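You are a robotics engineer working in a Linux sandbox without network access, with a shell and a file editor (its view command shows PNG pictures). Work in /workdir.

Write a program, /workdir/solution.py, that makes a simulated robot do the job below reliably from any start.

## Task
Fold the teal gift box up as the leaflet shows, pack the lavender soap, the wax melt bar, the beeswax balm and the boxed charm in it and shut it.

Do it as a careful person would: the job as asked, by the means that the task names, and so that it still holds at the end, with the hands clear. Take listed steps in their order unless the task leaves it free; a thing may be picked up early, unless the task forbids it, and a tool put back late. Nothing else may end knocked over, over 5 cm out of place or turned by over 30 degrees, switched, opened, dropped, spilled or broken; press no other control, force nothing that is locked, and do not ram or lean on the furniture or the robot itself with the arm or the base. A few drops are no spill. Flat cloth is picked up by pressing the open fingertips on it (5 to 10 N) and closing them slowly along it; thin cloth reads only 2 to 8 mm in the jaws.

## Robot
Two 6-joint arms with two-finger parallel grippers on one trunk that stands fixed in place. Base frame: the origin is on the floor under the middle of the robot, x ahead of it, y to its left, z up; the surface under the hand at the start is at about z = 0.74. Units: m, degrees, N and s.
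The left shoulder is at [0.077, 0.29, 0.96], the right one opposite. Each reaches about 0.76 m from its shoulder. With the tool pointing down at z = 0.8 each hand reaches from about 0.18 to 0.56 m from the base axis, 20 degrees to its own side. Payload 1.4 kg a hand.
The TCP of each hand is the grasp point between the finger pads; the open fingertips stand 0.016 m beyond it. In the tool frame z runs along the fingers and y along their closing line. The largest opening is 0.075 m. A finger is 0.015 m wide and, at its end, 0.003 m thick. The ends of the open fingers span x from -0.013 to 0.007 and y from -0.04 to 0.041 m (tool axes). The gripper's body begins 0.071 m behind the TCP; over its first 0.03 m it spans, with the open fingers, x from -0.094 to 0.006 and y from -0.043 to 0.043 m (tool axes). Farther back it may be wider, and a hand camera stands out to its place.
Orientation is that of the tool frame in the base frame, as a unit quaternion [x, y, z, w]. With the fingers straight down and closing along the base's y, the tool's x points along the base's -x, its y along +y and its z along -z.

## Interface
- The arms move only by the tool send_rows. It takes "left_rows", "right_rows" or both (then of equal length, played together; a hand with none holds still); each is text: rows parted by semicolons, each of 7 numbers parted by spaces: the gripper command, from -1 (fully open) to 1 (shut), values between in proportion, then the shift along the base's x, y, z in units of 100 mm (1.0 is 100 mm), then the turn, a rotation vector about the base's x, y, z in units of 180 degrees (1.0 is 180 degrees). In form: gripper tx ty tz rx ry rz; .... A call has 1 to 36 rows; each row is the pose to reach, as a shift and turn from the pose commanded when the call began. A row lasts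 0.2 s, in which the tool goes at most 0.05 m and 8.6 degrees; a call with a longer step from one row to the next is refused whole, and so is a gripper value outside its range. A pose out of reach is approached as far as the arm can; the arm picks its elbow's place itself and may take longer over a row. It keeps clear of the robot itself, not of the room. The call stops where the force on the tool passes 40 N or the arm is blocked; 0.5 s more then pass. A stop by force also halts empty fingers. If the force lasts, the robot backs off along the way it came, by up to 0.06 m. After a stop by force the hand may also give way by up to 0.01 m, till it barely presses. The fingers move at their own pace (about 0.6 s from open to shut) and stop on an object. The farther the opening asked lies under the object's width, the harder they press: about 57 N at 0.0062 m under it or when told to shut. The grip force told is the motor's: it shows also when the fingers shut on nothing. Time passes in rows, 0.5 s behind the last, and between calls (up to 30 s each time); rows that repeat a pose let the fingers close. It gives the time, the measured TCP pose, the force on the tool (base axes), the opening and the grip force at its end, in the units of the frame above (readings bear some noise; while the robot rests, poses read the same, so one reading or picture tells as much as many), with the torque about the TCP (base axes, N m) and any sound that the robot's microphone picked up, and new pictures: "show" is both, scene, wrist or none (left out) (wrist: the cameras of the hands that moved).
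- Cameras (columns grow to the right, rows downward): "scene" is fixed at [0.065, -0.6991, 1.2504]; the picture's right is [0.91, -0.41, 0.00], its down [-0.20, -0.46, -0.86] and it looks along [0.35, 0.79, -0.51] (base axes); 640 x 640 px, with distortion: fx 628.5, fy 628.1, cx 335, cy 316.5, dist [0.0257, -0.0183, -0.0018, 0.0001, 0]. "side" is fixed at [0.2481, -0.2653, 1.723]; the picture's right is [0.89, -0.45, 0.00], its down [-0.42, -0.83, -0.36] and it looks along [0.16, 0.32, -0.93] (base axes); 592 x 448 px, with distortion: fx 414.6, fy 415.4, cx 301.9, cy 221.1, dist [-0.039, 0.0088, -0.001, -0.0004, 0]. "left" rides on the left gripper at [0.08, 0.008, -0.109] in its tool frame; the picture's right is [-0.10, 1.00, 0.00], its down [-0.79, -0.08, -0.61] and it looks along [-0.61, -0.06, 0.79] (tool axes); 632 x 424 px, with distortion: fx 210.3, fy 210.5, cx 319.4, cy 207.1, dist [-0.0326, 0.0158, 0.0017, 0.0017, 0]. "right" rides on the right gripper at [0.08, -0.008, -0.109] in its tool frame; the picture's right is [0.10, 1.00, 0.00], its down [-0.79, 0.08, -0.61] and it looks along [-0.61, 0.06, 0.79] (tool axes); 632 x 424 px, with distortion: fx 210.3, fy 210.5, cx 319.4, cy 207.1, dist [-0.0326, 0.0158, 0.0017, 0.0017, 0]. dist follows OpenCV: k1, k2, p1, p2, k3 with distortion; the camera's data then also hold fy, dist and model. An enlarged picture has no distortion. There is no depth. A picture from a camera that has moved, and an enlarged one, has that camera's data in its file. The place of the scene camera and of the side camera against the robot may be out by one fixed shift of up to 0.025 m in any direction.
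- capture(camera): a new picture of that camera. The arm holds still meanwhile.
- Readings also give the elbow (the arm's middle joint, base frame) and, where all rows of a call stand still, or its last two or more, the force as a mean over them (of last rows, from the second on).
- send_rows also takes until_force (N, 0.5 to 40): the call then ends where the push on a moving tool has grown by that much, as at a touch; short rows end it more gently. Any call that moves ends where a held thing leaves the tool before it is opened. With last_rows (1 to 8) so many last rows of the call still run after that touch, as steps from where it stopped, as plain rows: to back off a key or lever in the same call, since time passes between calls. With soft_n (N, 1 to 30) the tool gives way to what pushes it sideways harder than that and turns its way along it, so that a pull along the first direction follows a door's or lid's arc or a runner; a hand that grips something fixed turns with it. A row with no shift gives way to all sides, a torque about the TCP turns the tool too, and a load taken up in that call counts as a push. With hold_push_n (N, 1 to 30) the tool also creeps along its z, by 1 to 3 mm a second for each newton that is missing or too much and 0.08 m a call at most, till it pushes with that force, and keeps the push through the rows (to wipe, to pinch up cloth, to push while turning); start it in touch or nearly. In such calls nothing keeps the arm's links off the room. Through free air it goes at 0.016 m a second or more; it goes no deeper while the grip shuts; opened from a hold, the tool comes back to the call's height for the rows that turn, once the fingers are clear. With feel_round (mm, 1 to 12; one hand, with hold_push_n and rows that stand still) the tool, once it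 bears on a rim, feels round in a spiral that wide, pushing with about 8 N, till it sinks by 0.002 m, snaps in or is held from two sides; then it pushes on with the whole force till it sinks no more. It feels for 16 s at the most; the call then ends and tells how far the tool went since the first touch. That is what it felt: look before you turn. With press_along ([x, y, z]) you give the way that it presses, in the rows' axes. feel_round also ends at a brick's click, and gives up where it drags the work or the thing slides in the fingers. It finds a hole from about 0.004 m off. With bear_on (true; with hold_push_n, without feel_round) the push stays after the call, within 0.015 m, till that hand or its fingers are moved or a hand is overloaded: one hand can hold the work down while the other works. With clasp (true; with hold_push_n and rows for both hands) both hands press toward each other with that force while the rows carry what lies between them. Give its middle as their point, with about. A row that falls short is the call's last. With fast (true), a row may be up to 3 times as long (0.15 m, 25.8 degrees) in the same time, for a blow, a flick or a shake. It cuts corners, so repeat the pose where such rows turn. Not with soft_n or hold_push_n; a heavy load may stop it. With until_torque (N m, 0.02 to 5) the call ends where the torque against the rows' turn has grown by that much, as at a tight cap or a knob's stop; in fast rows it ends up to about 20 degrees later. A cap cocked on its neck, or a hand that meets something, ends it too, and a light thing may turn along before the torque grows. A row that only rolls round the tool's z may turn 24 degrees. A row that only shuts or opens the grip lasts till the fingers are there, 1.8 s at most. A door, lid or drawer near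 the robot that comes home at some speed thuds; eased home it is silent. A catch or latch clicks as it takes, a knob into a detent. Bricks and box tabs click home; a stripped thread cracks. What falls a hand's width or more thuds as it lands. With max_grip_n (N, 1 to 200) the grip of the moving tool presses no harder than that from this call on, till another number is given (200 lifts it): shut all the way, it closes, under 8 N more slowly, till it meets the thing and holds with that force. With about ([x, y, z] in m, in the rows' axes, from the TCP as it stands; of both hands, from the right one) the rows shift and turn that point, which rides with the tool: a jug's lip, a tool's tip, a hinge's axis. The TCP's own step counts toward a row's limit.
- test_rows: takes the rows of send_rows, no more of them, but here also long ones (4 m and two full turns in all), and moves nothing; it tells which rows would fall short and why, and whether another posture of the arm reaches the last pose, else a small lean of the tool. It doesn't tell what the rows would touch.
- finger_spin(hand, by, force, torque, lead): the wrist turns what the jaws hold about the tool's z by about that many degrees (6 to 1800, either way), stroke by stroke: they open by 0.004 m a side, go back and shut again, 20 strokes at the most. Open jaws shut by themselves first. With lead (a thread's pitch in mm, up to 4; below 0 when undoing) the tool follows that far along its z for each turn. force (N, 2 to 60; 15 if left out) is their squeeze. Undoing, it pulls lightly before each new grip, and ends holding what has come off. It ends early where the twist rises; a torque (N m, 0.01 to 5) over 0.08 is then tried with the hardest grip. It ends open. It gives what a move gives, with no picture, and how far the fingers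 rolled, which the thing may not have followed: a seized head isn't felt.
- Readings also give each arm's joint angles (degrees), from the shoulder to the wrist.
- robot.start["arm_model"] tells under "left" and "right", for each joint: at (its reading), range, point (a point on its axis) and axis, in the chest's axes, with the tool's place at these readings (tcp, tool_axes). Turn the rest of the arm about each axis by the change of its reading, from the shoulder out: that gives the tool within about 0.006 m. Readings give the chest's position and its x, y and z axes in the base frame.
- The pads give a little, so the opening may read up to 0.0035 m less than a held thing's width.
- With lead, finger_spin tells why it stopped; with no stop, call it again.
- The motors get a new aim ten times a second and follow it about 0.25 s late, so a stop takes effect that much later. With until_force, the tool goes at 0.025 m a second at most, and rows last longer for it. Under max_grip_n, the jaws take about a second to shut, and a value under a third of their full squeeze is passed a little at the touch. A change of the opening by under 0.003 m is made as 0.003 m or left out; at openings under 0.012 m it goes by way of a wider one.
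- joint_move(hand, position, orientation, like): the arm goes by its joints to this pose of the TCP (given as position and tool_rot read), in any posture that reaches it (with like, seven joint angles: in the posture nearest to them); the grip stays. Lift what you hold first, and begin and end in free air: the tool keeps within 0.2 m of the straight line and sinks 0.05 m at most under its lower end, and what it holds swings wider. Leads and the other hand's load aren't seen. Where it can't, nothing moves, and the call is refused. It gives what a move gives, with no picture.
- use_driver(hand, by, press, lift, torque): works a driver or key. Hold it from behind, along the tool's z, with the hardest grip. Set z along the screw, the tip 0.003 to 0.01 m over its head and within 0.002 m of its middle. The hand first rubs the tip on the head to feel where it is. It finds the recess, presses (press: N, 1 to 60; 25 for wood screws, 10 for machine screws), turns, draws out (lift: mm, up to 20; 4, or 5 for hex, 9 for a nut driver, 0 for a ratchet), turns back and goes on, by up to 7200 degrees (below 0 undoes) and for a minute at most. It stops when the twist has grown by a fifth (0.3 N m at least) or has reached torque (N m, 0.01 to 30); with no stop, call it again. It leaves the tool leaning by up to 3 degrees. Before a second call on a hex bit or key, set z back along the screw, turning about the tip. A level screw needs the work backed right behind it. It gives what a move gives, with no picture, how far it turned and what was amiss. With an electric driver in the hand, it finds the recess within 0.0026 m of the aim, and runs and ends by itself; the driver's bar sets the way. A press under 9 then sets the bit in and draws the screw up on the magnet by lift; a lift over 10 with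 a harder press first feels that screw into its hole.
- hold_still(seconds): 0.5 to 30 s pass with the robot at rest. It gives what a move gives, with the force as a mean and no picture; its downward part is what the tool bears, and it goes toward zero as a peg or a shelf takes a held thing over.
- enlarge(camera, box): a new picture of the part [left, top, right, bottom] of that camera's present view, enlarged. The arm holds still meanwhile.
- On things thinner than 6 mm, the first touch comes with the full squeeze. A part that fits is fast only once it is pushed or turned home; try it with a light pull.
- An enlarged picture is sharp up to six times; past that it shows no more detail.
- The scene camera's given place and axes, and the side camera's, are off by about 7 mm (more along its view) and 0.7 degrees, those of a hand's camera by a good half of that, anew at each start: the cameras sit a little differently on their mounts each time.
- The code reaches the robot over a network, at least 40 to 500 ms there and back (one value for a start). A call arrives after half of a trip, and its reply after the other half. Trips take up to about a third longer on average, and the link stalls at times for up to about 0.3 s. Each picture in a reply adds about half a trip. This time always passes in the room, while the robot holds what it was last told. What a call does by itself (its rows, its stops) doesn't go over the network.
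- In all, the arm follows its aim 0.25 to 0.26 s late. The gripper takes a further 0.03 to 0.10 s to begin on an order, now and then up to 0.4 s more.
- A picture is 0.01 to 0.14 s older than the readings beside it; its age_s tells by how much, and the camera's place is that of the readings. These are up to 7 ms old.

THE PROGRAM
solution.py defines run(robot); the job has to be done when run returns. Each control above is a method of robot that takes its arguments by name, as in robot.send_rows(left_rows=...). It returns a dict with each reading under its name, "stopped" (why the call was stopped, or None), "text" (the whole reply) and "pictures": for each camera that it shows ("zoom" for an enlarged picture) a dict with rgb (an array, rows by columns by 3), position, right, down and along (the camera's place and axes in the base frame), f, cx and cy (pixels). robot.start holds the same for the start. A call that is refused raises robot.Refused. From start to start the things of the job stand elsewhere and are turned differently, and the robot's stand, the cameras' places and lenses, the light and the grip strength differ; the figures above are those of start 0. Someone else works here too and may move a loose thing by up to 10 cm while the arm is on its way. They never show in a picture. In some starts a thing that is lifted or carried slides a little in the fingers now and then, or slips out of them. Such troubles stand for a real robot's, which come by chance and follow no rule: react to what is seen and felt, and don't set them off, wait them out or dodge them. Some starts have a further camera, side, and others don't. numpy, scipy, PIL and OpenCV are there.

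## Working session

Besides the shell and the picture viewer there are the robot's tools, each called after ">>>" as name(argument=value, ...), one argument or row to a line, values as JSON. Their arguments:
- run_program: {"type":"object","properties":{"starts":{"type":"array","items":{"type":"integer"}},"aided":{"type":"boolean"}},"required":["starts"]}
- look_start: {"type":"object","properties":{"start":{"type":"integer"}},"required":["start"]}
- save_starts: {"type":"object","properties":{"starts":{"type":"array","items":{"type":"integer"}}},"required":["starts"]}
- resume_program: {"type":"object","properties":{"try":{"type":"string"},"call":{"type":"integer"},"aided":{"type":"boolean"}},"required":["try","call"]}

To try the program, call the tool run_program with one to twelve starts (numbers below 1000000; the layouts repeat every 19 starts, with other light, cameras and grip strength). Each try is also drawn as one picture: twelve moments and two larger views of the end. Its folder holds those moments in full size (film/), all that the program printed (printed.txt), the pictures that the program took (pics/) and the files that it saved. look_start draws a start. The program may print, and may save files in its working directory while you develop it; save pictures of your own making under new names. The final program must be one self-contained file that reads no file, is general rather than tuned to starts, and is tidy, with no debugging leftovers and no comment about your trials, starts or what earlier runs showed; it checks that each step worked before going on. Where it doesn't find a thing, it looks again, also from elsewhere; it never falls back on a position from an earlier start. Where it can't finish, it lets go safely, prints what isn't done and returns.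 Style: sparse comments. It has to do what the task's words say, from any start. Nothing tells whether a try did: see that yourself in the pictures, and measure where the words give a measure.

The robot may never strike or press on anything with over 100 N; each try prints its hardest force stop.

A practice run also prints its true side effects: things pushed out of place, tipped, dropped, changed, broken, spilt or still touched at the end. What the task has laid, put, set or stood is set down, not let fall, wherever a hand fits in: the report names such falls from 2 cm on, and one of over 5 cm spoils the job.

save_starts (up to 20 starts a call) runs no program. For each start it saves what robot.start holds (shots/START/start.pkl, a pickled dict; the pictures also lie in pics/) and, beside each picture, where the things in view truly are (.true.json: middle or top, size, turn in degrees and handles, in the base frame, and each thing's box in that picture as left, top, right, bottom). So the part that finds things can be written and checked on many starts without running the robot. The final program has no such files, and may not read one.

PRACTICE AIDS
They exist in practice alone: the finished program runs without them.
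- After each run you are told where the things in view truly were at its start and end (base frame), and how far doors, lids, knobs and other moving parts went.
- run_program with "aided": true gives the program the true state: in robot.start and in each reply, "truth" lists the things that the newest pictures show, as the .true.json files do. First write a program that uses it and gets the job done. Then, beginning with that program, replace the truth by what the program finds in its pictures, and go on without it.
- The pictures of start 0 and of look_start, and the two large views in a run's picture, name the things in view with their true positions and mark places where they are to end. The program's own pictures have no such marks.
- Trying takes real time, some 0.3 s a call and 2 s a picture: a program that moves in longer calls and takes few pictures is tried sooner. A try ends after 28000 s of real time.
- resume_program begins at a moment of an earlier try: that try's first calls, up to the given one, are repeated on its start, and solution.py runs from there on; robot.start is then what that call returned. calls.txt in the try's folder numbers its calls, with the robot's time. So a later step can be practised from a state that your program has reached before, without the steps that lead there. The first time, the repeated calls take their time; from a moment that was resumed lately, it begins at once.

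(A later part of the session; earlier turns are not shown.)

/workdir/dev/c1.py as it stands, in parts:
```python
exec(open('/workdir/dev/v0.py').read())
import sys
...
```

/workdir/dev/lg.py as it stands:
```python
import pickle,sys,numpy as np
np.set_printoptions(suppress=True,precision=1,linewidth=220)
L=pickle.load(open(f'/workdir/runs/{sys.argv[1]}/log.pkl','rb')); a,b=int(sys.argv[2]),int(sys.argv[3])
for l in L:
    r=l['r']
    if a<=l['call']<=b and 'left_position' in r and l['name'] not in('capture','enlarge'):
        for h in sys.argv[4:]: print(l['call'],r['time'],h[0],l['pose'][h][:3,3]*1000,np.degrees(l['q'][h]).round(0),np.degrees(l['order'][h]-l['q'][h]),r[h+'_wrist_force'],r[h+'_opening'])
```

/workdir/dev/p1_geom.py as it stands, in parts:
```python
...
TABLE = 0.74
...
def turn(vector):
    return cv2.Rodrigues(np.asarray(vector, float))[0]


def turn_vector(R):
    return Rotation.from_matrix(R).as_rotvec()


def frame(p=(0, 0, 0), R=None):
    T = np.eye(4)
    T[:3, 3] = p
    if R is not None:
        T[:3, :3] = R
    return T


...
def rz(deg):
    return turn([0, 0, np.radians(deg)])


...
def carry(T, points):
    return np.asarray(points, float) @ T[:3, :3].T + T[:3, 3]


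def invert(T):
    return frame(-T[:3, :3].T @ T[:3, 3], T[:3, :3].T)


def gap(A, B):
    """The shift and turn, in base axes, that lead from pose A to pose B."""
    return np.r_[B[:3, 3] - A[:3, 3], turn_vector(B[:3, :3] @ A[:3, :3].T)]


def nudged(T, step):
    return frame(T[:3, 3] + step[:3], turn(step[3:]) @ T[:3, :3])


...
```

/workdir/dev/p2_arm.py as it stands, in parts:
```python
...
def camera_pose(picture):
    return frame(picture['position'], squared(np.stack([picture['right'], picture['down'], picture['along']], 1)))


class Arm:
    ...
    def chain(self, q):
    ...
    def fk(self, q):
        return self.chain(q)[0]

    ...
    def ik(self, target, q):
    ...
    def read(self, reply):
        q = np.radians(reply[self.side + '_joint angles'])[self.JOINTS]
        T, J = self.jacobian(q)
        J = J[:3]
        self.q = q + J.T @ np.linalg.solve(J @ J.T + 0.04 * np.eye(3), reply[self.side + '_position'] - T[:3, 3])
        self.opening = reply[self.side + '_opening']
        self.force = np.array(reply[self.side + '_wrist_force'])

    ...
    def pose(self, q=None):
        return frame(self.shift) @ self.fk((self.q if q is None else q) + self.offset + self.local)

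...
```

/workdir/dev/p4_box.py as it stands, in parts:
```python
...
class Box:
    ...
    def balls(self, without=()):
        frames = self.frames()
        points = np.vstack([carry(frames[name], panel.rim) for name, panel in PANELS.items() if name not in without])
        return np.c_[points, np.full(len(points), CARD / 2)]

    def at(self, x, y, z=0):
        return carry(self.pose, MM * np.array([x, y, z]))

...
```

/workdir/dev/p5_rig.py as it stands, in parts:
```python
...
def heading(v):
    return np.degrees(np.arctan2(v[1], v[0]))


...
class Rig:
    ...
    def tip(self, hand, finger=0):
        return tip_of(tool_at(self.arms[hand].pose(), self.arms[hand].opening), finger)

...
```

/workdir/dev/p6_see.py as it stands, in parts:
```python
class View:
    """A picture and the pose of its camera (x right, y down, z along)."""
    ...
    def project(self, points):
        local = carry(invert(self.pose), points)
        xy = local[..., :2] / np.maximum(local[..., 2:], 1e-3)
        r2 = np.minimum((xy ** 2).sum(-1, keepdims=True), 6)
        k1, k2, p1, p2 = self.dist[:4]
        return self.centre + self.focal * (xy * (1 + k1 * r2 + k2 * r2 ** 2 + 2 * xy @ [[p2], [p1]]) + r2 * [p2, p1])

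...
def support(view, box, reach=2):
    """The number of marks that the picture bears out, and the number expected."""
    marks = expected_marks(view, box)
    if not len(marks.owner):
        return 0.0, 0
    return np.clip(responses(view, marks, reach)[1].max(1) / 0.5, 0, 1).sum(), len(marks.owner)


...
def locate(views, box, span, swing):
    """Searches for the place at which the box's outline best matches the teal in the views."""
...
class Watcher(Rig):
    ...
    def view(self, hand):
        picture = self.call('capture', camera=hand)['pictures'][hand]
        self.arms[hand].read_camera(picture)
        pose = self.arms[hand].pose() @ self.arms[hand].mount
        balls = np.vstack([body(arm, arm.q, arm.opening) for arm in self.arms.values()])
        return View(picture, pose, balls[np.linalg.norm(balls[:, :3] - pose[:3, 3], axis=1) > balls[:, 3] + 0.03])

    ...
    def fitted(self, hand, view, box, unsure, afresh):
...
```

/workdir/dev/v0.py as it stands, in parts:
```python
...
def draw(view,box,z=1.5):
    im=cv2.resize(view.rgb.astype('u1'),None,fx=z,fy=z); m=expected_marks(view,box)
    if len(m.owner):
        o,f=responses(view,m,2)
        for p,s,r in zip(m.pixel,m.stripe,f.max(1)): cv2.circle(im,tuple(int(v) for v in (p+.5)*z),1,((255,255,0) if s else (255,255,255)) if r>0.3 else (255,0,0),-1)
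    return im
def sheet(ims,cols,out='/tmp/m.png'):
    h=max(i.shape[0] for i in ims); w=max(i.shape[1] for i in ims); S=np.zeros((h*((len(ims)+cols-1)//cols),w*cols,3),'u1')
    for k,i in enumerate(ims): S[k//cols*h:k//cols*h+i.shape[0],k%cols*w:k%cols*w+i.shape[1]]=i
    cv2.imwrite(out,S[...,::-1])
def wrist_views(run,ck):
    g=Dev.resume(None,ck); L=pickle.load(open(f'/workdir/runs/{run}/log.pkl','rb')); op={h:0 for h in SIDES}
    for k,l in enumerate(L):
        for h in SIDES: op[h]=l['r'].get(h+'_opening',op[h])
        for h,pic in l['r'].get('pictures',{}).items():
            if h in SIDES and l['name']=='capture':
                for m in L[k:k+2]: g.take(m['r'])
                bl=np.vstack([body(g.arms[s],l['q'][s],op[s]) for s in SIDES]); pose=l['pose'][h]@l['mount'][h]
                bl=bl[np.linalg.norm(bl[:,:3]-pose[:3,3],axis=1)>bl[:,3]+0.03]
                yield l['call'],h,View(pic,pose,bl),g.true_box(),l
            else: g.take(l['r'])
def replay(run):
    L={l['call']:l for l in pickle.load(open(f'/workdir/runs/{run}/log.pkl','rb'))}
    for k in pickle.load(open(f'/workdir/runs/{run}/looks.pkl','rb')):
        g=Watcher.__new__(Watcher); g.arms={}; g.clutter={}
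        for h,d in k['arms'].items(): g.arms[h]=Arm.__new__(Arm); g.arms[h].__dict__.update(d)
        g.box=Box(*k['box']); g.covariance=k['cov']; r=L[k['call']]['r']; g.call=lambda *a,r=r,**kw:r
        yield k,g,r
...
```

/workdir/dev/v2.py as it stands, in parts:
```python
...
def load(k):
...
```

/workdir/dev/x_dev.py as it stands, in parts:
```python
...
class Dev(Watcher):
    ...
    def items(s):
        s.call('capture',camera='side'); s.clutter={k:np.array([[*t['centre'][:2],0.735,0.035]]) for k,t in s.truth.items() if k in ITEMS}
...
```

View /tmp/m.png

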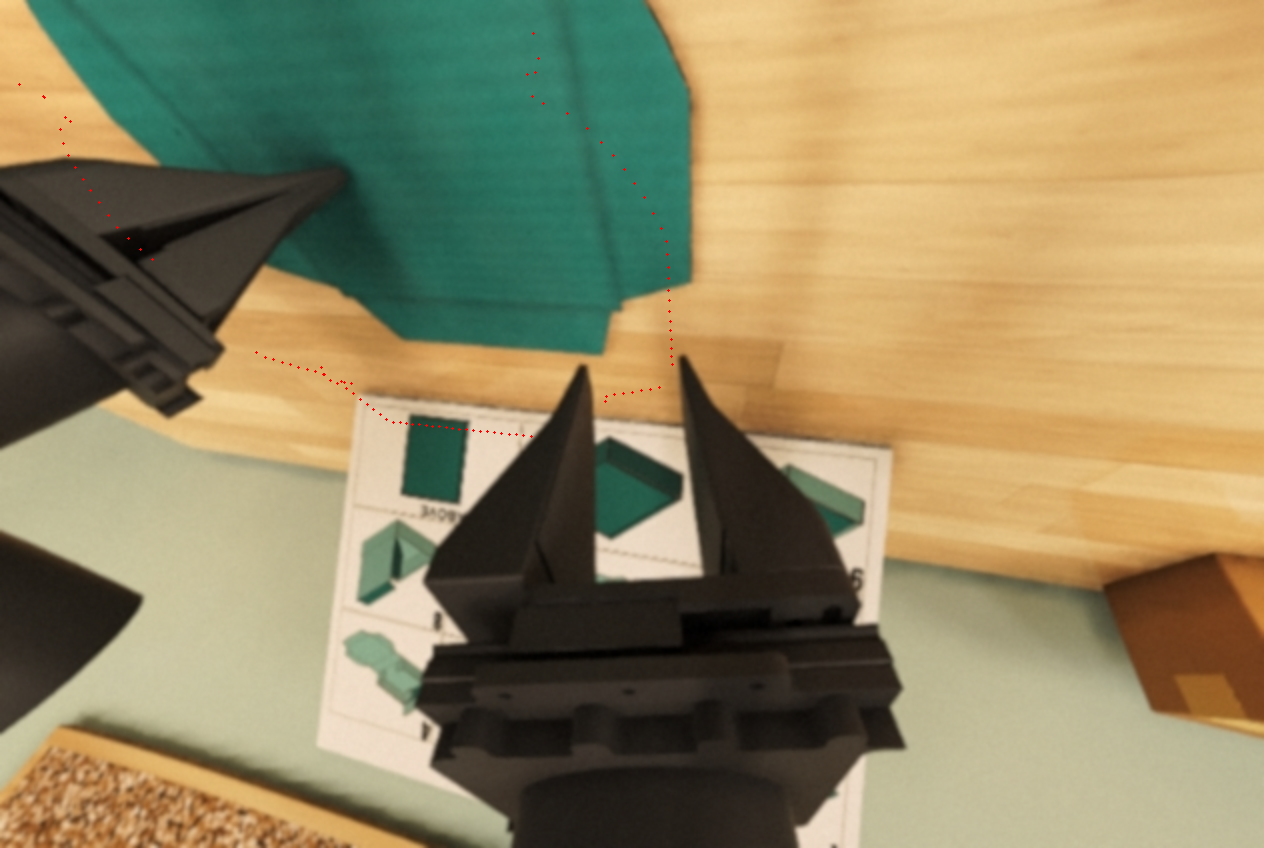

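```bash
cd /workdir; python3 dev/lg.py 034_start6 153 162 left right; cat > /tmp/a.py <<'E'
exec(open('/workdir/dev/v0.py').read())
for k,g,r in replay('034_start6'):
    a=g.arms[k['hand']]
    print(k['call'],k['hand'],np.degrees(a.offset).round(1),(a.shift*1000).round(),(g.box.pose[:3,3]*1000).round(),np.degrees(a.q-a.goal).round(1),r['pictures'][k['hand']]['age_s'],(a.mount[:3,3]*1000).round(1))
    if k['call']==161:
        v=g.view('left'); ims=[draw(v,g.box,1)]; f=g.fitted('left',v,g.box,{},False); ims.append(draw(f.view,f.box,1)); print(support(f.view,f.box),f.state[:3]); sheet(ims,2)
E
python3 /tmp/a.py
```

```text
153 283.8 l [391.8  34.8 759.7] [35. 59. 69. 56. 81. -2.] [-0.1  5.4  2.3 -5.2  2.1 -1.2] [-3.2, 2.0, 17.7] 0.0
153 283.8 r [260.  -62.3 821.5] [ 38.   9. 140.  19.  84.  99.] [-0.4 -0.3 -0.7  0.1 -0.9 -0.7] [-1.5, 0.7, -1.8] 0.0
154 285.8 l [397.   32.2 814.8] [35. 55. 63. 65. 81. -3.] [ 0.1 -2.1  0.2  1.2  0.6 -0.4] [-0.8, -0.2, -1.1] 0.0
154 285.8 r [260.1 -62.3 821.7] [ 38.   9. 140.  19.  84.  99.] [-0.4 -0.3 -0.7 -0.  -0.9 -0.7] [-0.5, -0.3, -1.7] 0.0
156 290.4 l [333.2 296.7 930.9] [  1.  14. 100.  69.  91.   3.] [-0.7 -1.4  1.3  0.7  0.9  0.5] [0.8, 0.7, 2.6] 0.0749
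156 290.4 r [260.8 -62.  821.3] [ 38.   9. 139.  19.  84.  99.] [-0.4 -0.3 -0.6 -0.  -0.9 -0.7] [-0.3, 1.3, -1.7] 0.0
157 294.1 l [330.9 299.2 930.9] [  1.  14. 101.  70.  91.   3.] [-0.4 -1.2  1.   0.5  0.6  0.5] [3.6, -0.6, 0.7] 0.0749
157 294.1 r [559.6 -35.9 818.5] [21. 64. 47. 54. 83. 85.] [-0.4  1.3 -0.8  0.5 -1.  -1. ] [-7.0, -2.4, -0.2] 0.0
158 295.1 l [330.8 299.2 930.8] [  1.  14. 101.  70.  91.   3.] [-0.4 -1.2  1.   0.5  0.6  0.5] [3.0, 0.1, 0.1] 0.0749
158 295.1 r [551.4 -38.3 761.9] [21. 68. 53. 47. 83. 85.] [-0.4  1.5 -0.5 -1.6 -0.8 -0.8] [-0.6, 0.7, 0.6] 0.0
159 297.0 l [330.6 299.2 930.7] [  1.  14. 101.  70.  91.   3.] [-0.4 -1.2  1.   0.5  0.6  0.5] [2.3, 0.3, 0.3] 0.0749
159 297.0 r [553.9 -38.8 756.1] [21. 69. 53. 45. 83. 84.] [-0.3  8.3  3.6  4.1  5.6 -1.6] [-4.5, -2.4, 20.8] 0.0
160 300.1 l [566.5 122.1 798.1] [16. 75. 27. 66. 84. 20.] [ 0.1 -3.4  5.9 -4.1 -0.7  0.3] [4.6, -1.3, 0.9] 0.03
160 300.1 r [553.8 -38.6 756. ] [21. 69. 52. 45. 83. 84.] [-0.2  8.3  3.6  4.1  5.8 -1.6] [-5.2, -1.0, 21.3] 0.0
3 left [0. 0. 0. 0. 0. 0.] [0. 0. 0.] [395. -18. 740.] [-0.  0. -0. -0.  0.  0.] 0.045 [  80.4    9.3 -109.7]
4 right [-0.1  0.2 -0.1 -2.4 -1.1 -1.4] [-8. -3.  5.] [393. -12. 740.] [-0. -0.  0. -0. -0. -0.] 0.036 [  79.3   -6.9 -110.4]
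8 left [-0.1  0.1 -0.1 -4.7 -1.1 -0. ] [-16.   8.   4.] [393. -12. 740.] [ 0.  -0.1  0.4  0.2  0.5 -0.2] 0.047 [  76.6    9.5 -107.2]
10 left [-0.7  0.1  0.  -5.1 -0.8 -1.9] [-17.   2.   6.] [393. -14. 740.] [ 0.2 -0.4  0.6 -0.2 -0.1  0.1] 0.043 [  76.6    9.5 -107.2]
12 left [-0.7  0.6 -0.2 -5.1 -0.8 -2. ] [-17.   2.   7.] [393. -14. 740.] [ 0.  -1.   0.7 -0.4  0.1 -0. ] 0.035 [  76.6    9.5 -107.2]
14 left [-0.8  0.7 -0.3 -4.9 -1.  -2.4] [-16.   1.   7.] [392. -14. 740.] [-0.1  0.8 -0.4  0.3 -0.1 -0.2] 0.05 [  76.6    9.5 -107.2]
18 right [-0.3 -0.  -0.3 -2.  -1.   0.1] [-13.  -1.   4.] [392. -13. 740.] [ 0.1  0.   1.  -0.7  0.5  0.3] 0.03 [  79.3   -6.9 -110.4]
21 right [-0.6  0.1 -0.6 -1.9 -1.1 -0.3] [-13.  -0.   3.] [391. -13. 740.] [ 0.1 -0.1  0.4 -0.3 -0.3 -0.2] 0.049 [  84.9   -5.8 -110.8]
23 right [-0.6  0.7 -1.1 -1.6 -1.3 -0.5] [-12.  -0.   4.] [390. -13. 740.] [-0.2  0.2  0.7 -0.5  0.1 -0.4] 0.031 [  84.9   -5.8 -110.8]
25 right [-0.8  1.1 -1.3 -1.5 -1.3 -0.7] [-12.   1.   5.] [389. -13. 740.] [ 0.1  0.3  0.2 -0.2  0.   0.3] 0.039 [  84.9   -5.8 -110.8]
46 left [-0.9  0.7 -0.6 -4.5 -1.2 -2.4] [-19.   1.   6.] [389. -13. 740.] [-0.  -0.   0.   0.6  0.1 -0.3] 0.032 [  76.6    9.5 -107.2]
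65 left [-0.9  0.7 -0.5 -4.7 -1.1 -2.5] [-20.   1.   6.] [391. -14. 740.] [-0.1  0.3 -0.2  0.4  0.2 -0.2] 0.039 [  76.6    9.5 -107.2]
69 left [-0.9  0.7 -0.6 -4.7 -1.1 -2.5] [-20.   1.   6.] [392. -11. 740.] [ 0.2 -0.2  0.4 -0.1  0.1  0.1] 0.027 [  76.6    9.5 -107.2]
75 left [-1.   0.6 -0.5 -4.6 -1.1 -2.6] [-20.   0.   5.] [375.   0. 740.] [0.1 0.4 0.1 0.1 0.3 0.3] 0.021 [  76.6    9.5 -107.2]
80 right [-0.8  1.  -1.6 -1.3 -1.2 -0.5] [-13.   1.   3.] [373.  -1. 740.] [0.5 0.1 0.5 0.1 0.2 0.2] 0.043 [  84.9   -5.8 -110.8]
99 right [-0.9  1.  -1.6 -1.3 -1.2 -0.5] [-13.   1.   3.] [368.   2. 740.] [-0.   0.2 -0.1 -0.   0.2 -0.3] 0.05 [  84.9   -5.8 -110.8]
105 left [-1.   0.6 -0.4 -4.8 -1.  -2.7] [-20.   0.   5.] [367.   0. 740.] [-0.4  0.5 -0.4  0.2  0.3 -0.1] 0.033 [  76.6    9.5 -107.2]
113 left [-1.   0.5 -0.4 -4.7 -1.  -2.6] [-20.   0.   5.] [368.   1. 740.] [-0.3  0.5 -0.5  0.3  0.2 -0. ] 0.022 [  76.6    9.5 -107.2]
119 left [-0.9  0.6 -0.4 -4.7 -1.  -2.6] [-19.   0.   6.] [369.   3. 740.] [-0.5 -0.2 -0.   0.7  0.3 -0.5] 0.04 [  76.6    9.5 -107.2]
127 left [-0.9  0.4 -0.3 -4.6 -1.  -2.5] [-19.   0.   4.] [370.  -1. 740.] [-0.5  0.3 -0.7  0.3 -0.  -0.4] 0.022 [  76.6    9.5 -107.2]
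133 right [-0.8  1.1 -1.6 -1.3 -1.2 -0.5] [-13.   0.   3.] [371.  -0. 740.] [ 0.4  0.  -0.  -0.3  0.2  0.3] 0.033 [  84.9   -5.8 -110.8]
141 right [-0.8  1.  -1.6 -1.3 -1.2 -0.5] [-12.   0.   3.] [365.   2. 740.] [ 0.  -0.1  0.1  0.1  0.2  0.1] 0.04 [  84.9   -5.8 -110.8]
147 right [-0.8  1.1 -1.6 -1.4 -1.2 -0.5] [-13.   0.   3.] [366.  -0. 740.] [ 0.2 -0.5  0.1  0.2  0.3  0.3] 0.037 [  84.9   -5.8 -110.8]
155 right [-0.8  1.  -1.6 -1.4 -1.2 -0.5] [-13.   0.   3.] [369.   5. 740.] [ 0.4 -0.6 -0.2  0.5  0.4  0.3] 0.043 [  84.9   -5.8 -110.8]
161 left [-0.9  0.3 -0.2 -4.6 -1.  -2.5] [-19.   0.   4.] [370.   4. 740.] [ 0.2  4.7 -6.5  3.   0.1  0.3] 0.035 [  76.6    9.5 -107.2]
(np.float32(5.886037), 102) [-0.    0.    0.02]
```

View /tmp/m.png

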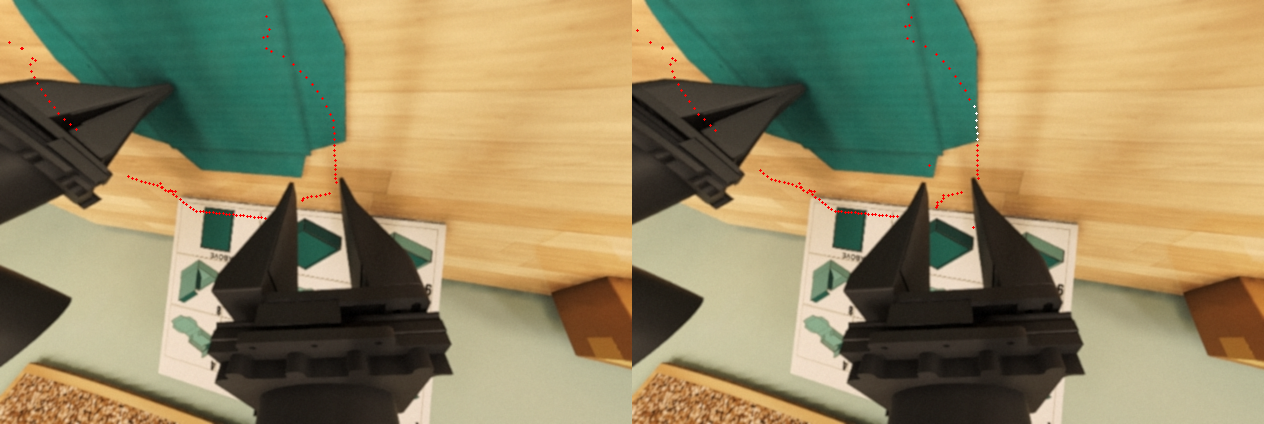

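```bash
cd /workdir; cat > /tmp/a.py <<'E'
exec(open('/workdir/dev/v0.py').read())
for k,g,r in replay('034_start6'):
    a=g.arms[k['hand']]
    if k['call'] in (147,161):
        pic=r['pictures'][k['hand']]; print(gap(a.fk(a.q)@a.told_mount,camera_pose(pic)).round(4),np.degrees(a.q)); v=g.view(k['hand']); print(np.degrees(a.q), a.pose()[:3,3])
        b=locate([v],g.box,0.12,32); print(b.pose[:3,3],heading(b.pose[:3,0]))
        f=g.fitted(k['hand'],v,b,{},True); print(support(f.view,f.box),f.box.pose[:3,3],heading(f.box.pose[:3,0])); ims=[draw(v,b,1),draw(f.view,f.box,1)]; sheet(ims,2)
L=pickle.load(open('/workdir/runs/034_start6/log.pkl','rb'))
for l in L[157:161]: print(l['call'],l['name'],l['r']['text'][:900]); print()
E
python3 /tmp/a.py
```

```text
[ 0.  0. -0. -0. -0.  0.] [ 25.15   4.03 148.59  16.06  76.24  87.31]
[ 25.15   4.03 148.59  16.06  76.24  87.31] [ 0.25 -0.11  0.82]
[0.38 0.   0.74] -0.5937026241776384
(np.float32(159.57616), 162) [0.37 0.   0.74] -0.5454402500967072
[ 0. -0. -0. -0. -0.  0.] [16.06 75.06 27.56 65.37 83.61 19.72]
[16.06 75.06 27.56 65.37 83.61 19.72] [0.57 0.12 0.8 ]
[0.46 0.03 0.74] 7.218384048703313
(np.float32(12.820082), 118) [0.47 0.04 0.74] -0.008391569128404719
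158 send_rows time: 295.1
left_position: [0.3296, 0.2958, 0.9315]
left_tool_rot: [-0.013, 0.999, 0.01, -0.038]
left_wrist_force: [3.0, 0.1, 0.1]
left_moment: [0.01, -0.05, -0.05]
left_opening: 0.0749
left_grasp_force: 0.1
left_joint angles: [1.1, 14.1, 0.0, 100.7, 69.6, 91.0, 2.7]
left_elbow: [0.1441, 0.2981, 1.2161]
right_position: [0.5526, -0.0382, 0.7577]
right_tool_rot: [0.514, 0.848, 0.127, 0.018]
right_wrist_force: [-0.6, 0.7, 0.6]
right_moment: [-0.01, 0.06, -0.06]
right_opening: 0.0
right_grasp_force: 0.1
right_joint angles: [21.4, 68.0, 0.0, 52.6, 46.6, 82.8, 84.6]
right_elbow: [0.3059, -0.204, 1.0589]
right joints allow a turn about the tool's z of: [30.0, -40.0]
chest position: [-0.0, -0.0001, 0.96]
chest axes: [[1.0, 0.0, 0.0], [0.0, 1.0, 0.0], [0.0, 0.0, 1.0]]

159 send_rows time: 297.0
left_position: [0.3294, 0.2958, 0.9314]
left_tool_rot: [-0.013, 0.999, 0.01, -0.038]
left_wrist_force: [2.3, 0.3, 0.3]
left_moment: [-0.07, 0.01, -0.07]
left_opening: 0.0749
left_grasp_force: 0.1
left_joint angles: [1.1, 14.1, 0.0, 100.8, 69.6, 91.0, 2.7]
left_elbow: [0.1441, 0.2981, 1.2161]
right_position: [0.5551, -0.0386, 0.7518]
right_tool_rot: [0.512, 0.849, 0.131, 0.02]
right_wrist_force: [-4.5, -2.4, 20.8]
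right_moment: [-0.1, -0.16, -0.06]
right_opening: 0.0
right_grasp_force: 0.0
right_joint angles: [21.2, 68.7, 0.0, 52.5, 45.4, 82.7, 84.3]
right_elbow: [0.3079, -0.2039, 1.0561]
right joints allow a turn about the tool's z of: [30.0, -60.0]
chest position: [-0.0004, -0.0001, 0.96]
chest axes: [[1.0, 0.0, 0.0004], [0.0, 1.0, 0.0], [-0.0004, 0.0, 1.0]]

160 send_rows time: 300.1
left_position: [0.5649, 0.1199, 0.7941]
left_tool_rot: [-0.026, 0.993, -0.084, 0.08]
left_wrist_force: [4.6, -1.3, 0.9]
left_mean force: [-3.58, 0.92, 0.31]
left_moment: [0.04, 0.04, -0.02]
left_opening: 0.03
left_grasp_force: 0.1
left_joint angles: [16.1, 74.9, 0.0, 27.4, 65.9, 83.6, 19.7]
left_elbow: [0.3239, 0.2241, 1.029]
right_position: [0.555, -0.0385, 0.7517]
right_tool_rot: [0.512, 0.849, 0.131, 0.018]
right_wrist_force: [-5.2, -1.0, 21.3]
right_mean force: [-3.48, -1.41, 20.75]
right_moment: [-0.11, -0.11, -0.05]
right_opening: 0.0
right_grasp_force: 0.0
right_joint angles: [21.2, 68.8, 0.0, 52.5, 45.4, 82.5, 84.3]
right_elbow: [0.3079, -0.2039, 1.0561]
left joints allow a turn about the tool's z of: [140.0, -100.0]
chest position: [-0.0004, -0.0001, 0.96]
chest axes: [[1.0, 0.0, 0.0004], [0.0, 1.0, 0.0], [-0.0004, 0.0, 1.0]]

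161 capture taken
```

```bash
cd /workdir; cat > /tmp/a.py <<'E'
exec(open('/workdir/dev/v0.py').read())
for k,g,r in replay('034_start6'):
    a=g.arms[k['hand']]
    if k['call'] in (161,):
        v=g.view(k['hand']); P=np.array([g.box.at(*p,2.8) for p in [(305,71),(305,-71),(247,125),(171,125),(260.5,87),(264.5,-83.5),(155.5,117)]])
        px=np.array([(603,354),(402,339),(691,282),(690,90),(622,300),(345,294),(672,45)])/2.
        print(v.project(P).round(),v.project(g.tip('right')))
        K=np.array([[v.focal[0],0,v.centre[0]],[0,v.focal[1],v.centre[1]],[0,0,1]]); I=invert(v.pose)
        ok,rv,tv=cv2.solvePnP(P,px,K,v.dist,turn_vector(I[:3,:3]).copy(),I[:3,3].copy(),True); T=invert(frame(tv.ravel(),turn(rv.ravel())))
        e=gap(v.pose,T); print(e[:3]*1000,np.degrees(e[3:])); v.pose=T; print(v.project(P)-px, v.project(g.tip('right')))
        print(np.degrees(a.ik(frame(-a.shift)@T@invert(a.mount),a.q)-a.offset), np.degrees(a.q),np.degrees(a.goal))
E
python3 /tmp/a.py; ls runs/034_start6/pics | tail -3; tail -5 runs/034_start6/calls.txt | cut -c1-300
```

```text
[[294. 221.]
 [194. 210.]
 [336. 192.]
 [333. 118.]
 [300. 198.]
 [168. 190.]
 [320.  95.]] [156.72 134.32]
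[18.99 -7.93 33.66] [ 0.36 -3.62  0.77]
[[-0.41  0.03]
 [-0.38  1.2 ]
 [ 0.03 -1.06]
 [ 2.11  3.47]
 [-1.84 -0.78]
 [ 1.22 -0.24]
 [-1.12 -2.48]] [163.34  78.76]
187_right.png
193_left.json
193_left.png
157 294.1 s send_rows
158 295.1 s send_rows
159 297.0 s send_rows
160 300.1 s send_rows
161 300.2 s captureTraceback (most recent call last):
  File "/tmp/a.py", line 11, in <module>
    print(np.degrees(a.ik(frame(-a.shift)@T@invert(a.mount),a.q)-a.offset), np.degrees(a.q),np.degrees(a.goal))
                     ~~~~~~~~~~~~~~~~~~~~~~~~~~~~~~~~~~~~~~~~~~~^~~~~~~~~
TypeError: unsupported operand type(s) for -: 'NoneType' and 'float'
```

```bash
cd /workdir; ls runs/034_start6/film runs/034_start6 | head -40; cat runs/034_start6/pics/193_left.json; python3 - <<'E'
import pickle
L=pickle.load(open('/workdir/runs/034_start6/log.pkl','rb'))
r=L[-1]['r']; print([ (t['name'],t['centre']) for t in r['truth']])
E
```

```text
runs/034_start6:
cal.pkl
calls.txt
ears.pkl
film
film.png
log.pkl
looks.pkl
pics
printed.txt
sides.pkl
solution.py

runs/034_start6/film:
00_0s.png
01_23s.png
02_44s.png
03_65s.png
04_85s.png
05_104s.png
06_129s.png
07_153s.png
08_181s.png
09_216s.png
10_255s.png
11_300s.png
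{"position": [0.4681, 0.1416, 0.8843], "right": [0.0586, 0.986, -0.1563], "down": [0.6758, 0.0761, 0.7332], "along": [0.7348, -0.1486, -0.6618], "f": 210.3, "cx": 319.4, "cy": 207.1, "fy": 210.5, "dist": [-0.0326, 0.0158, 0.0017, 0.0017, 0], "model": "radial", "age_s": 0.035}Traceback (most recent call last):
  File "<stdin>", line 3, in <module>
KeyError: 'centre'
```

View /workdir/runs/034_start6/film.png

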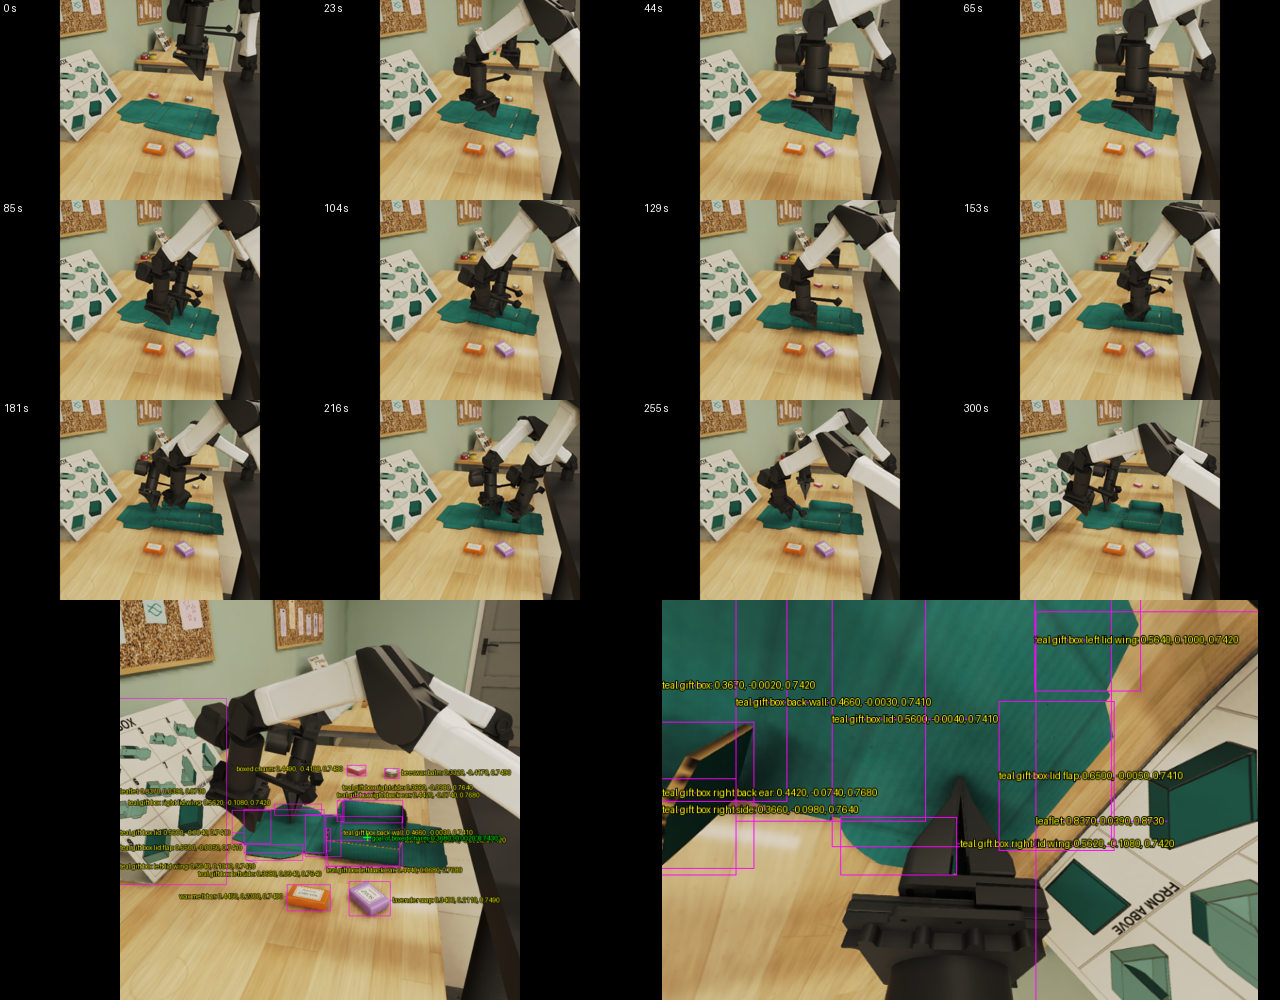

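```bash
cd /workdir; cat > /tmp/a.py <<'E'
exec(open('/workdir/dev/v0.py').read())
st=pickle.load(open('/workdir/shots/6/start.pkl','rb')); pic=st['pictures']['scene']
im=cv2.imread('/workdir/runs/034_start6/film/11_300s.png'); print(im.shape,pic['rgb'].shape)
v=View(pic,camera_pose(pic)); z=2; im=cv2.resize(im,None,fx=z,fy=z)
for k,g,r in replay('034_start6'):
    if k['call']==161:
        for h,a in g.arms.items():
            T,p,ax=a.chain(a.q+a.offset); P=np.vstack([p+a.shift,g.tip(h,1),g.tip(h,-1),(a.pose()@a.mount)[:3,3]])
            for u in v.project(P): cv2.circle(im,tuple(int(x*z) for x in u),4,(0,0,255) if h=='left' else (255,0,0),-1)
        for u in v.project(g.box.balls()[:,:3]): cv2.circle(im,tuple(int(x*z) for x in u),1,(255,255,255),-1)
cv2.imwrite('/tmp/m.png',im[200:1000,100:1100])
E
python3 /tmp/a.py
```

```text
(400, 640, 3) (640, 640, 3)
```

View /tmp/m.png

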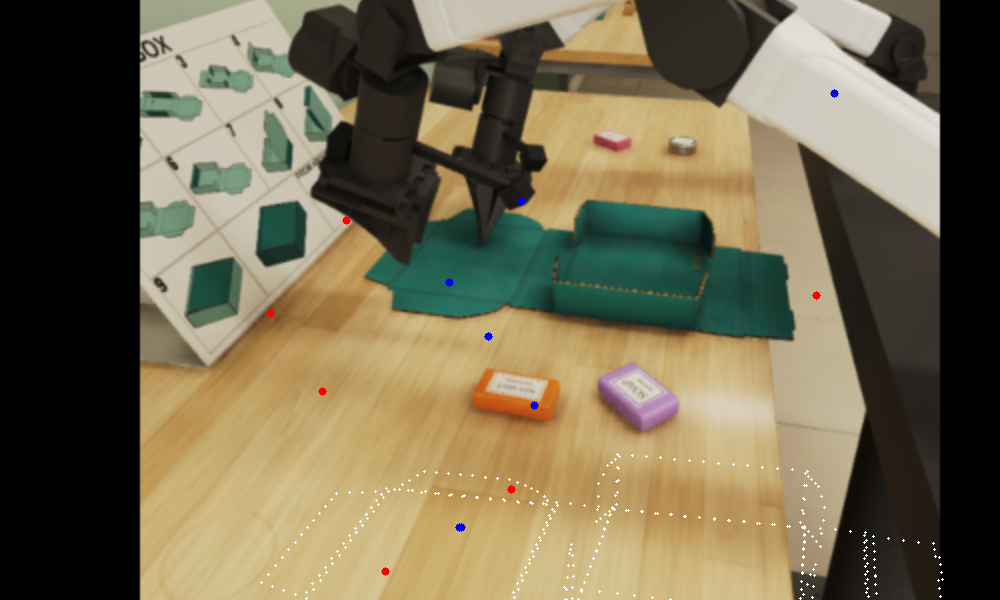

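```bash
cd /workdir; sed -i 's/z=2; im=cv2.resize(im,None,fx=z,fy=z)/z=2; im=cv2.resize(im[:,120:520],(1280,1280))/; s/im\[200:1000,100:1100\]/im[200:900,100:1280]/' /tmp/a.py; python3 /tmp/a.py
```

```text
(400, 640, 3) (640, 640, 3)
```

View /tmp/m.png

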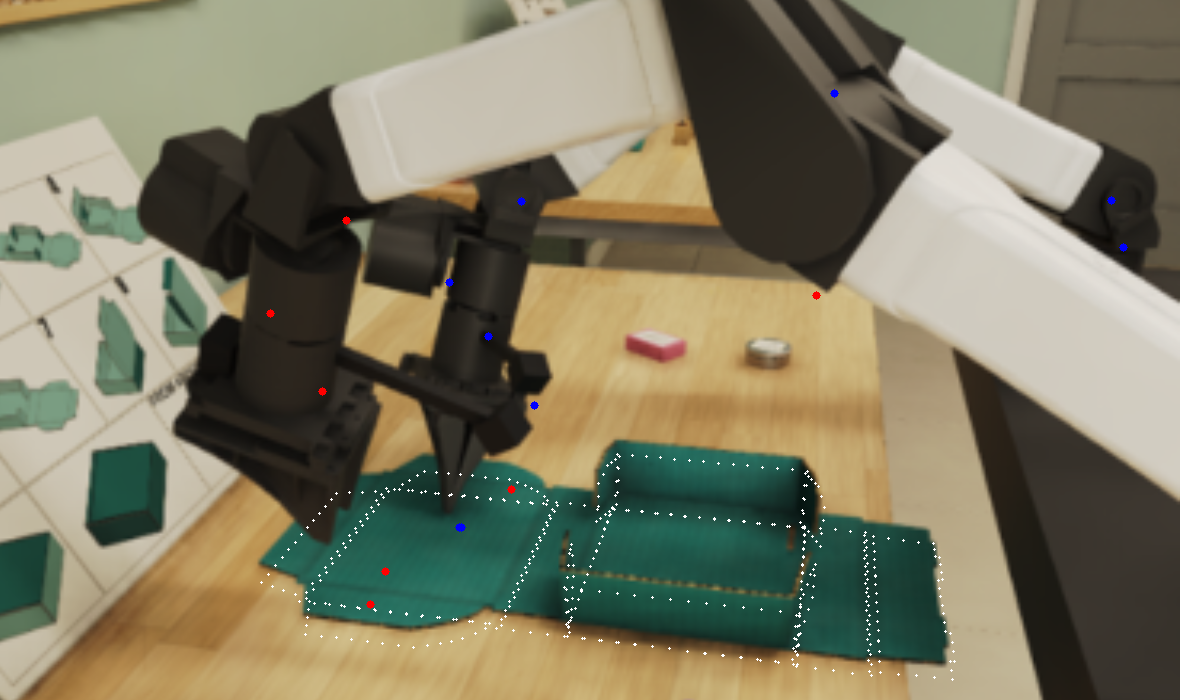

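```bash
cd /workdir; cat > /tmp/a.py <<'E'
exec(open('/workdir/dev/v0.py').read())
from scipy.optimize import least_squares
for run in ('034_start6','034_start11'):
  for k,g,r in replay(run):
    a=g.arms[k['hand']]
    if k['call'] in (161,) and run.endswith('t6'):
        v=g.view(k['hand']); tb=Box(frame([0.367,-0.002,TABLE],rz(-0.7))); P=np.array([tb.at(*p,2.8) for p in [(305,71),(305,-71),(247,125),(171,125),(260.5,87),(264.5,-83.5)]])
        px=np.array([(603,354),(402,339),(691,282),(690,90),(622,300),(345,294)])/2.; p0=v.pose.copy()
        for w in (1e4,30):
            def f(x): v.pose=nudged(p0,x); return np.r_[(v.project(P)-px).ravel(),x[3:]*w]
            s=least_squares(f,np.zeros(6)); f(s.x); print(s.x[:3]*1000,np.degrees(s.x[3:]),np.abs(s.fun).max()); T=v.pose@invert(a.mount)
            print(' true q',np.degrees(a.ik(T,a.q)),'read',np.degrees(a.q),'order',np.degrees(a.order),'diff',np.degrees(a.ik(T,a.q)-a.q),'\n  vs goal',gap(a.pose(a.goal),T)*1000)
    else:
        if k['hand']=='left' and k['call']>12: print(k['call'],np.degrees(a.q).round(),np.degrees(a.ik(a.pose(),a.q)-a.q).round(1),np.degrees(a.order-a.q).round(1))
E
python3 /tmp/a.py
```

```text
14 [23. 45. 76. 64. 91. 74.] [-0.2 -3.2  5.  -6.2 -1.  -1.7] [-0.2 -1.9  1.2 -0.9  0.4  0.8]
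46 [21. 39. 92. 43. 81. 14.] [-0.1 -3.4  5.1 -6.3 -1.  -1.6] [ 0.3  1.2 -0.8 -1.2 -0.7  0.9]
65 [17. 38. 93. 41. 63. 14.] [-0.3 -3.7  5.4 -6.9 -0.8 -1.8] [-0.2 -1.5 -0.6  0.2 -0.8 -0.4]
69 [26. 54. 62. 67. 83. 18.] [ 0.  -4.6  7.9 -8.  -1.  -1.6] [ 0.1  1.4 -1.1  0.7  0.5  0.5]
75 [25. 43. 82. 56. 83. 27.] [-0.1 -3.8  5.7 -6.8 -0.8 -1.7] [-0.4 -1.5 -0.9  0.5  0.1  0.3]
105 [14. 54. 66. 65. 79. 90.] [-0.4 -4.7  8.1 -8.1 -1.  -2.1] [ 0.1  0.7 -0.4  0.4 -0.9  0.7]
113 [21. 55. 64. 65. 81. 97.] [-0.2 -4.7  8.1 -8.  -1.1 -1.8] [ 0.  -1.7 -0.3  0.3 -0.8 -0.6]
119 [ 22.   8. 145.  20.  75.  85.] [ 0.8 -4.3  3.4 -4.1 -0.6 -0.8] [ 0.8 -1.   0.8 -1.3 -0.9  1.1]
127 [ 35.  12. 136.  22.  83.  97.] [ 1.4 -3.4  3.2 -4.4 -0.4 -0.3] [ 0.2 -1.4 -0.   0.3 -0.6 -0.2]
[ 27.98 -10.04  41.8 ] [-0. -0.  0.] 3.212639072930955AttributeError: 'NoneType' object has no attribute 'degrees'

The above exception was the direct cause of the following exception:

Traceback (most recent call last):
  File "/tmp/a.py", line 12, in <module>
    print(' true q',np.degrees(a.ik(T,a.q)),'read',np.degrees(a.q),'order',np.degrees(a.order),'diff',np.degrees(a.ik(T,a.q)-a.q),'\n  vs goal',gap(a.pose(a.goal),T)*1000)
                    ~~~~~~~~~~^^^^^^^^^^^^^
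TypeError: loop of ufunc does not support argument 0 of type NoneType which has no callable degrees method
```

```bash
cd /workdir; cat > /tmp/a.py <<'E'
exec(open('/workdir/dev/v0.py').read())
from scipy.optimize import least_squares
st=pickle.load(open('/workdir/shots/6/start.pkl','rb')); pic=st['pictures']['scene']; sv=View(pic,camera_pose(pic))
for k,g,r in replay('034_start6'):
    a=g.arms[k['hand']]
    if k['call']==161:
        v=g.view(k['hand']); tb=Box(frame([0.367,-0.002,TABLE],rz(-0.7))); P=np.array([tb.at(*p,2.8) for p in [(305,71),(305,-71),(247,125),(171,125),(260.5,87),(264.5,-83.5)]])
        px=np.array([(603,354),(402,339),(691,282),(690,90),(622,300),(345,294)])/2.
        def f(x): v.pose=a.fk(a.q+x)@a.mount; return np.r_[(v.project(P)-px).ravel(),x*3]
        s=least_squares(f,np.zeros(6)); print(np.degrees(s.x),s.fun.round(1),np.degrees(a.q+s.x)); T,p,ax=a.chain(a.q+s.x)
        e=gap(a.fk(a.q),T); print(e[:3]*1000,np.degrees(e[3:])); print(sv.project(np.vstack([p,carry(T,[0,0.015,0.016])]))*2-[100,200]-[8,15])
        print(a.points, np.linalg.norm(np.diff(a.points,axis=0),axis=1)); print([np.linalg.norm(a.chain(np.radians([0,60,j,60,90,0]))[1][3]-a.points[1]).round(4) for j in (0,10,20,27,40,60)])
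E
python3 /tmp/a.py
```

```text
[  0.14 -11.08  15.27 -14.88  -0.26  -1.87] [ 0.2  0.2  0.1  0.6  0.8 -0.4  0.5  0.1 -2.2 -0.2  0.4 -0.3  0.  -0.6  0.8 -0.8 -0.  -0.1] [16.21 63.98 42.83 50.5  83.34 17.85]
[24.65 -7.95 35.01] [ -2.74 -10.55  -1.99]
[[1434.38  650.21]
 [1404.51  546.79]
 [ 818.01  178.95]
 [ 340.56  152.97]
 [ 254.42  236.62]
 [ 299.66  320.75]
 [ 321.68  533.06]]
[[0.06 0.3  0.92]
 [0.08 0.29 0.96]
 [0.13 0.26 1.22]
 [0.35 0.14 1.25]
 [0.38 0.12 1.18]
 [0.35 0.14 1.14]] [0.05 0.26 0.25 0.08 0.05]
[np.float64(0.5147), np.float64(0.5183), np.float64(0.5179), np.float64(0.5153), np.float64(0.5054), np.float64(0.4775)]
```

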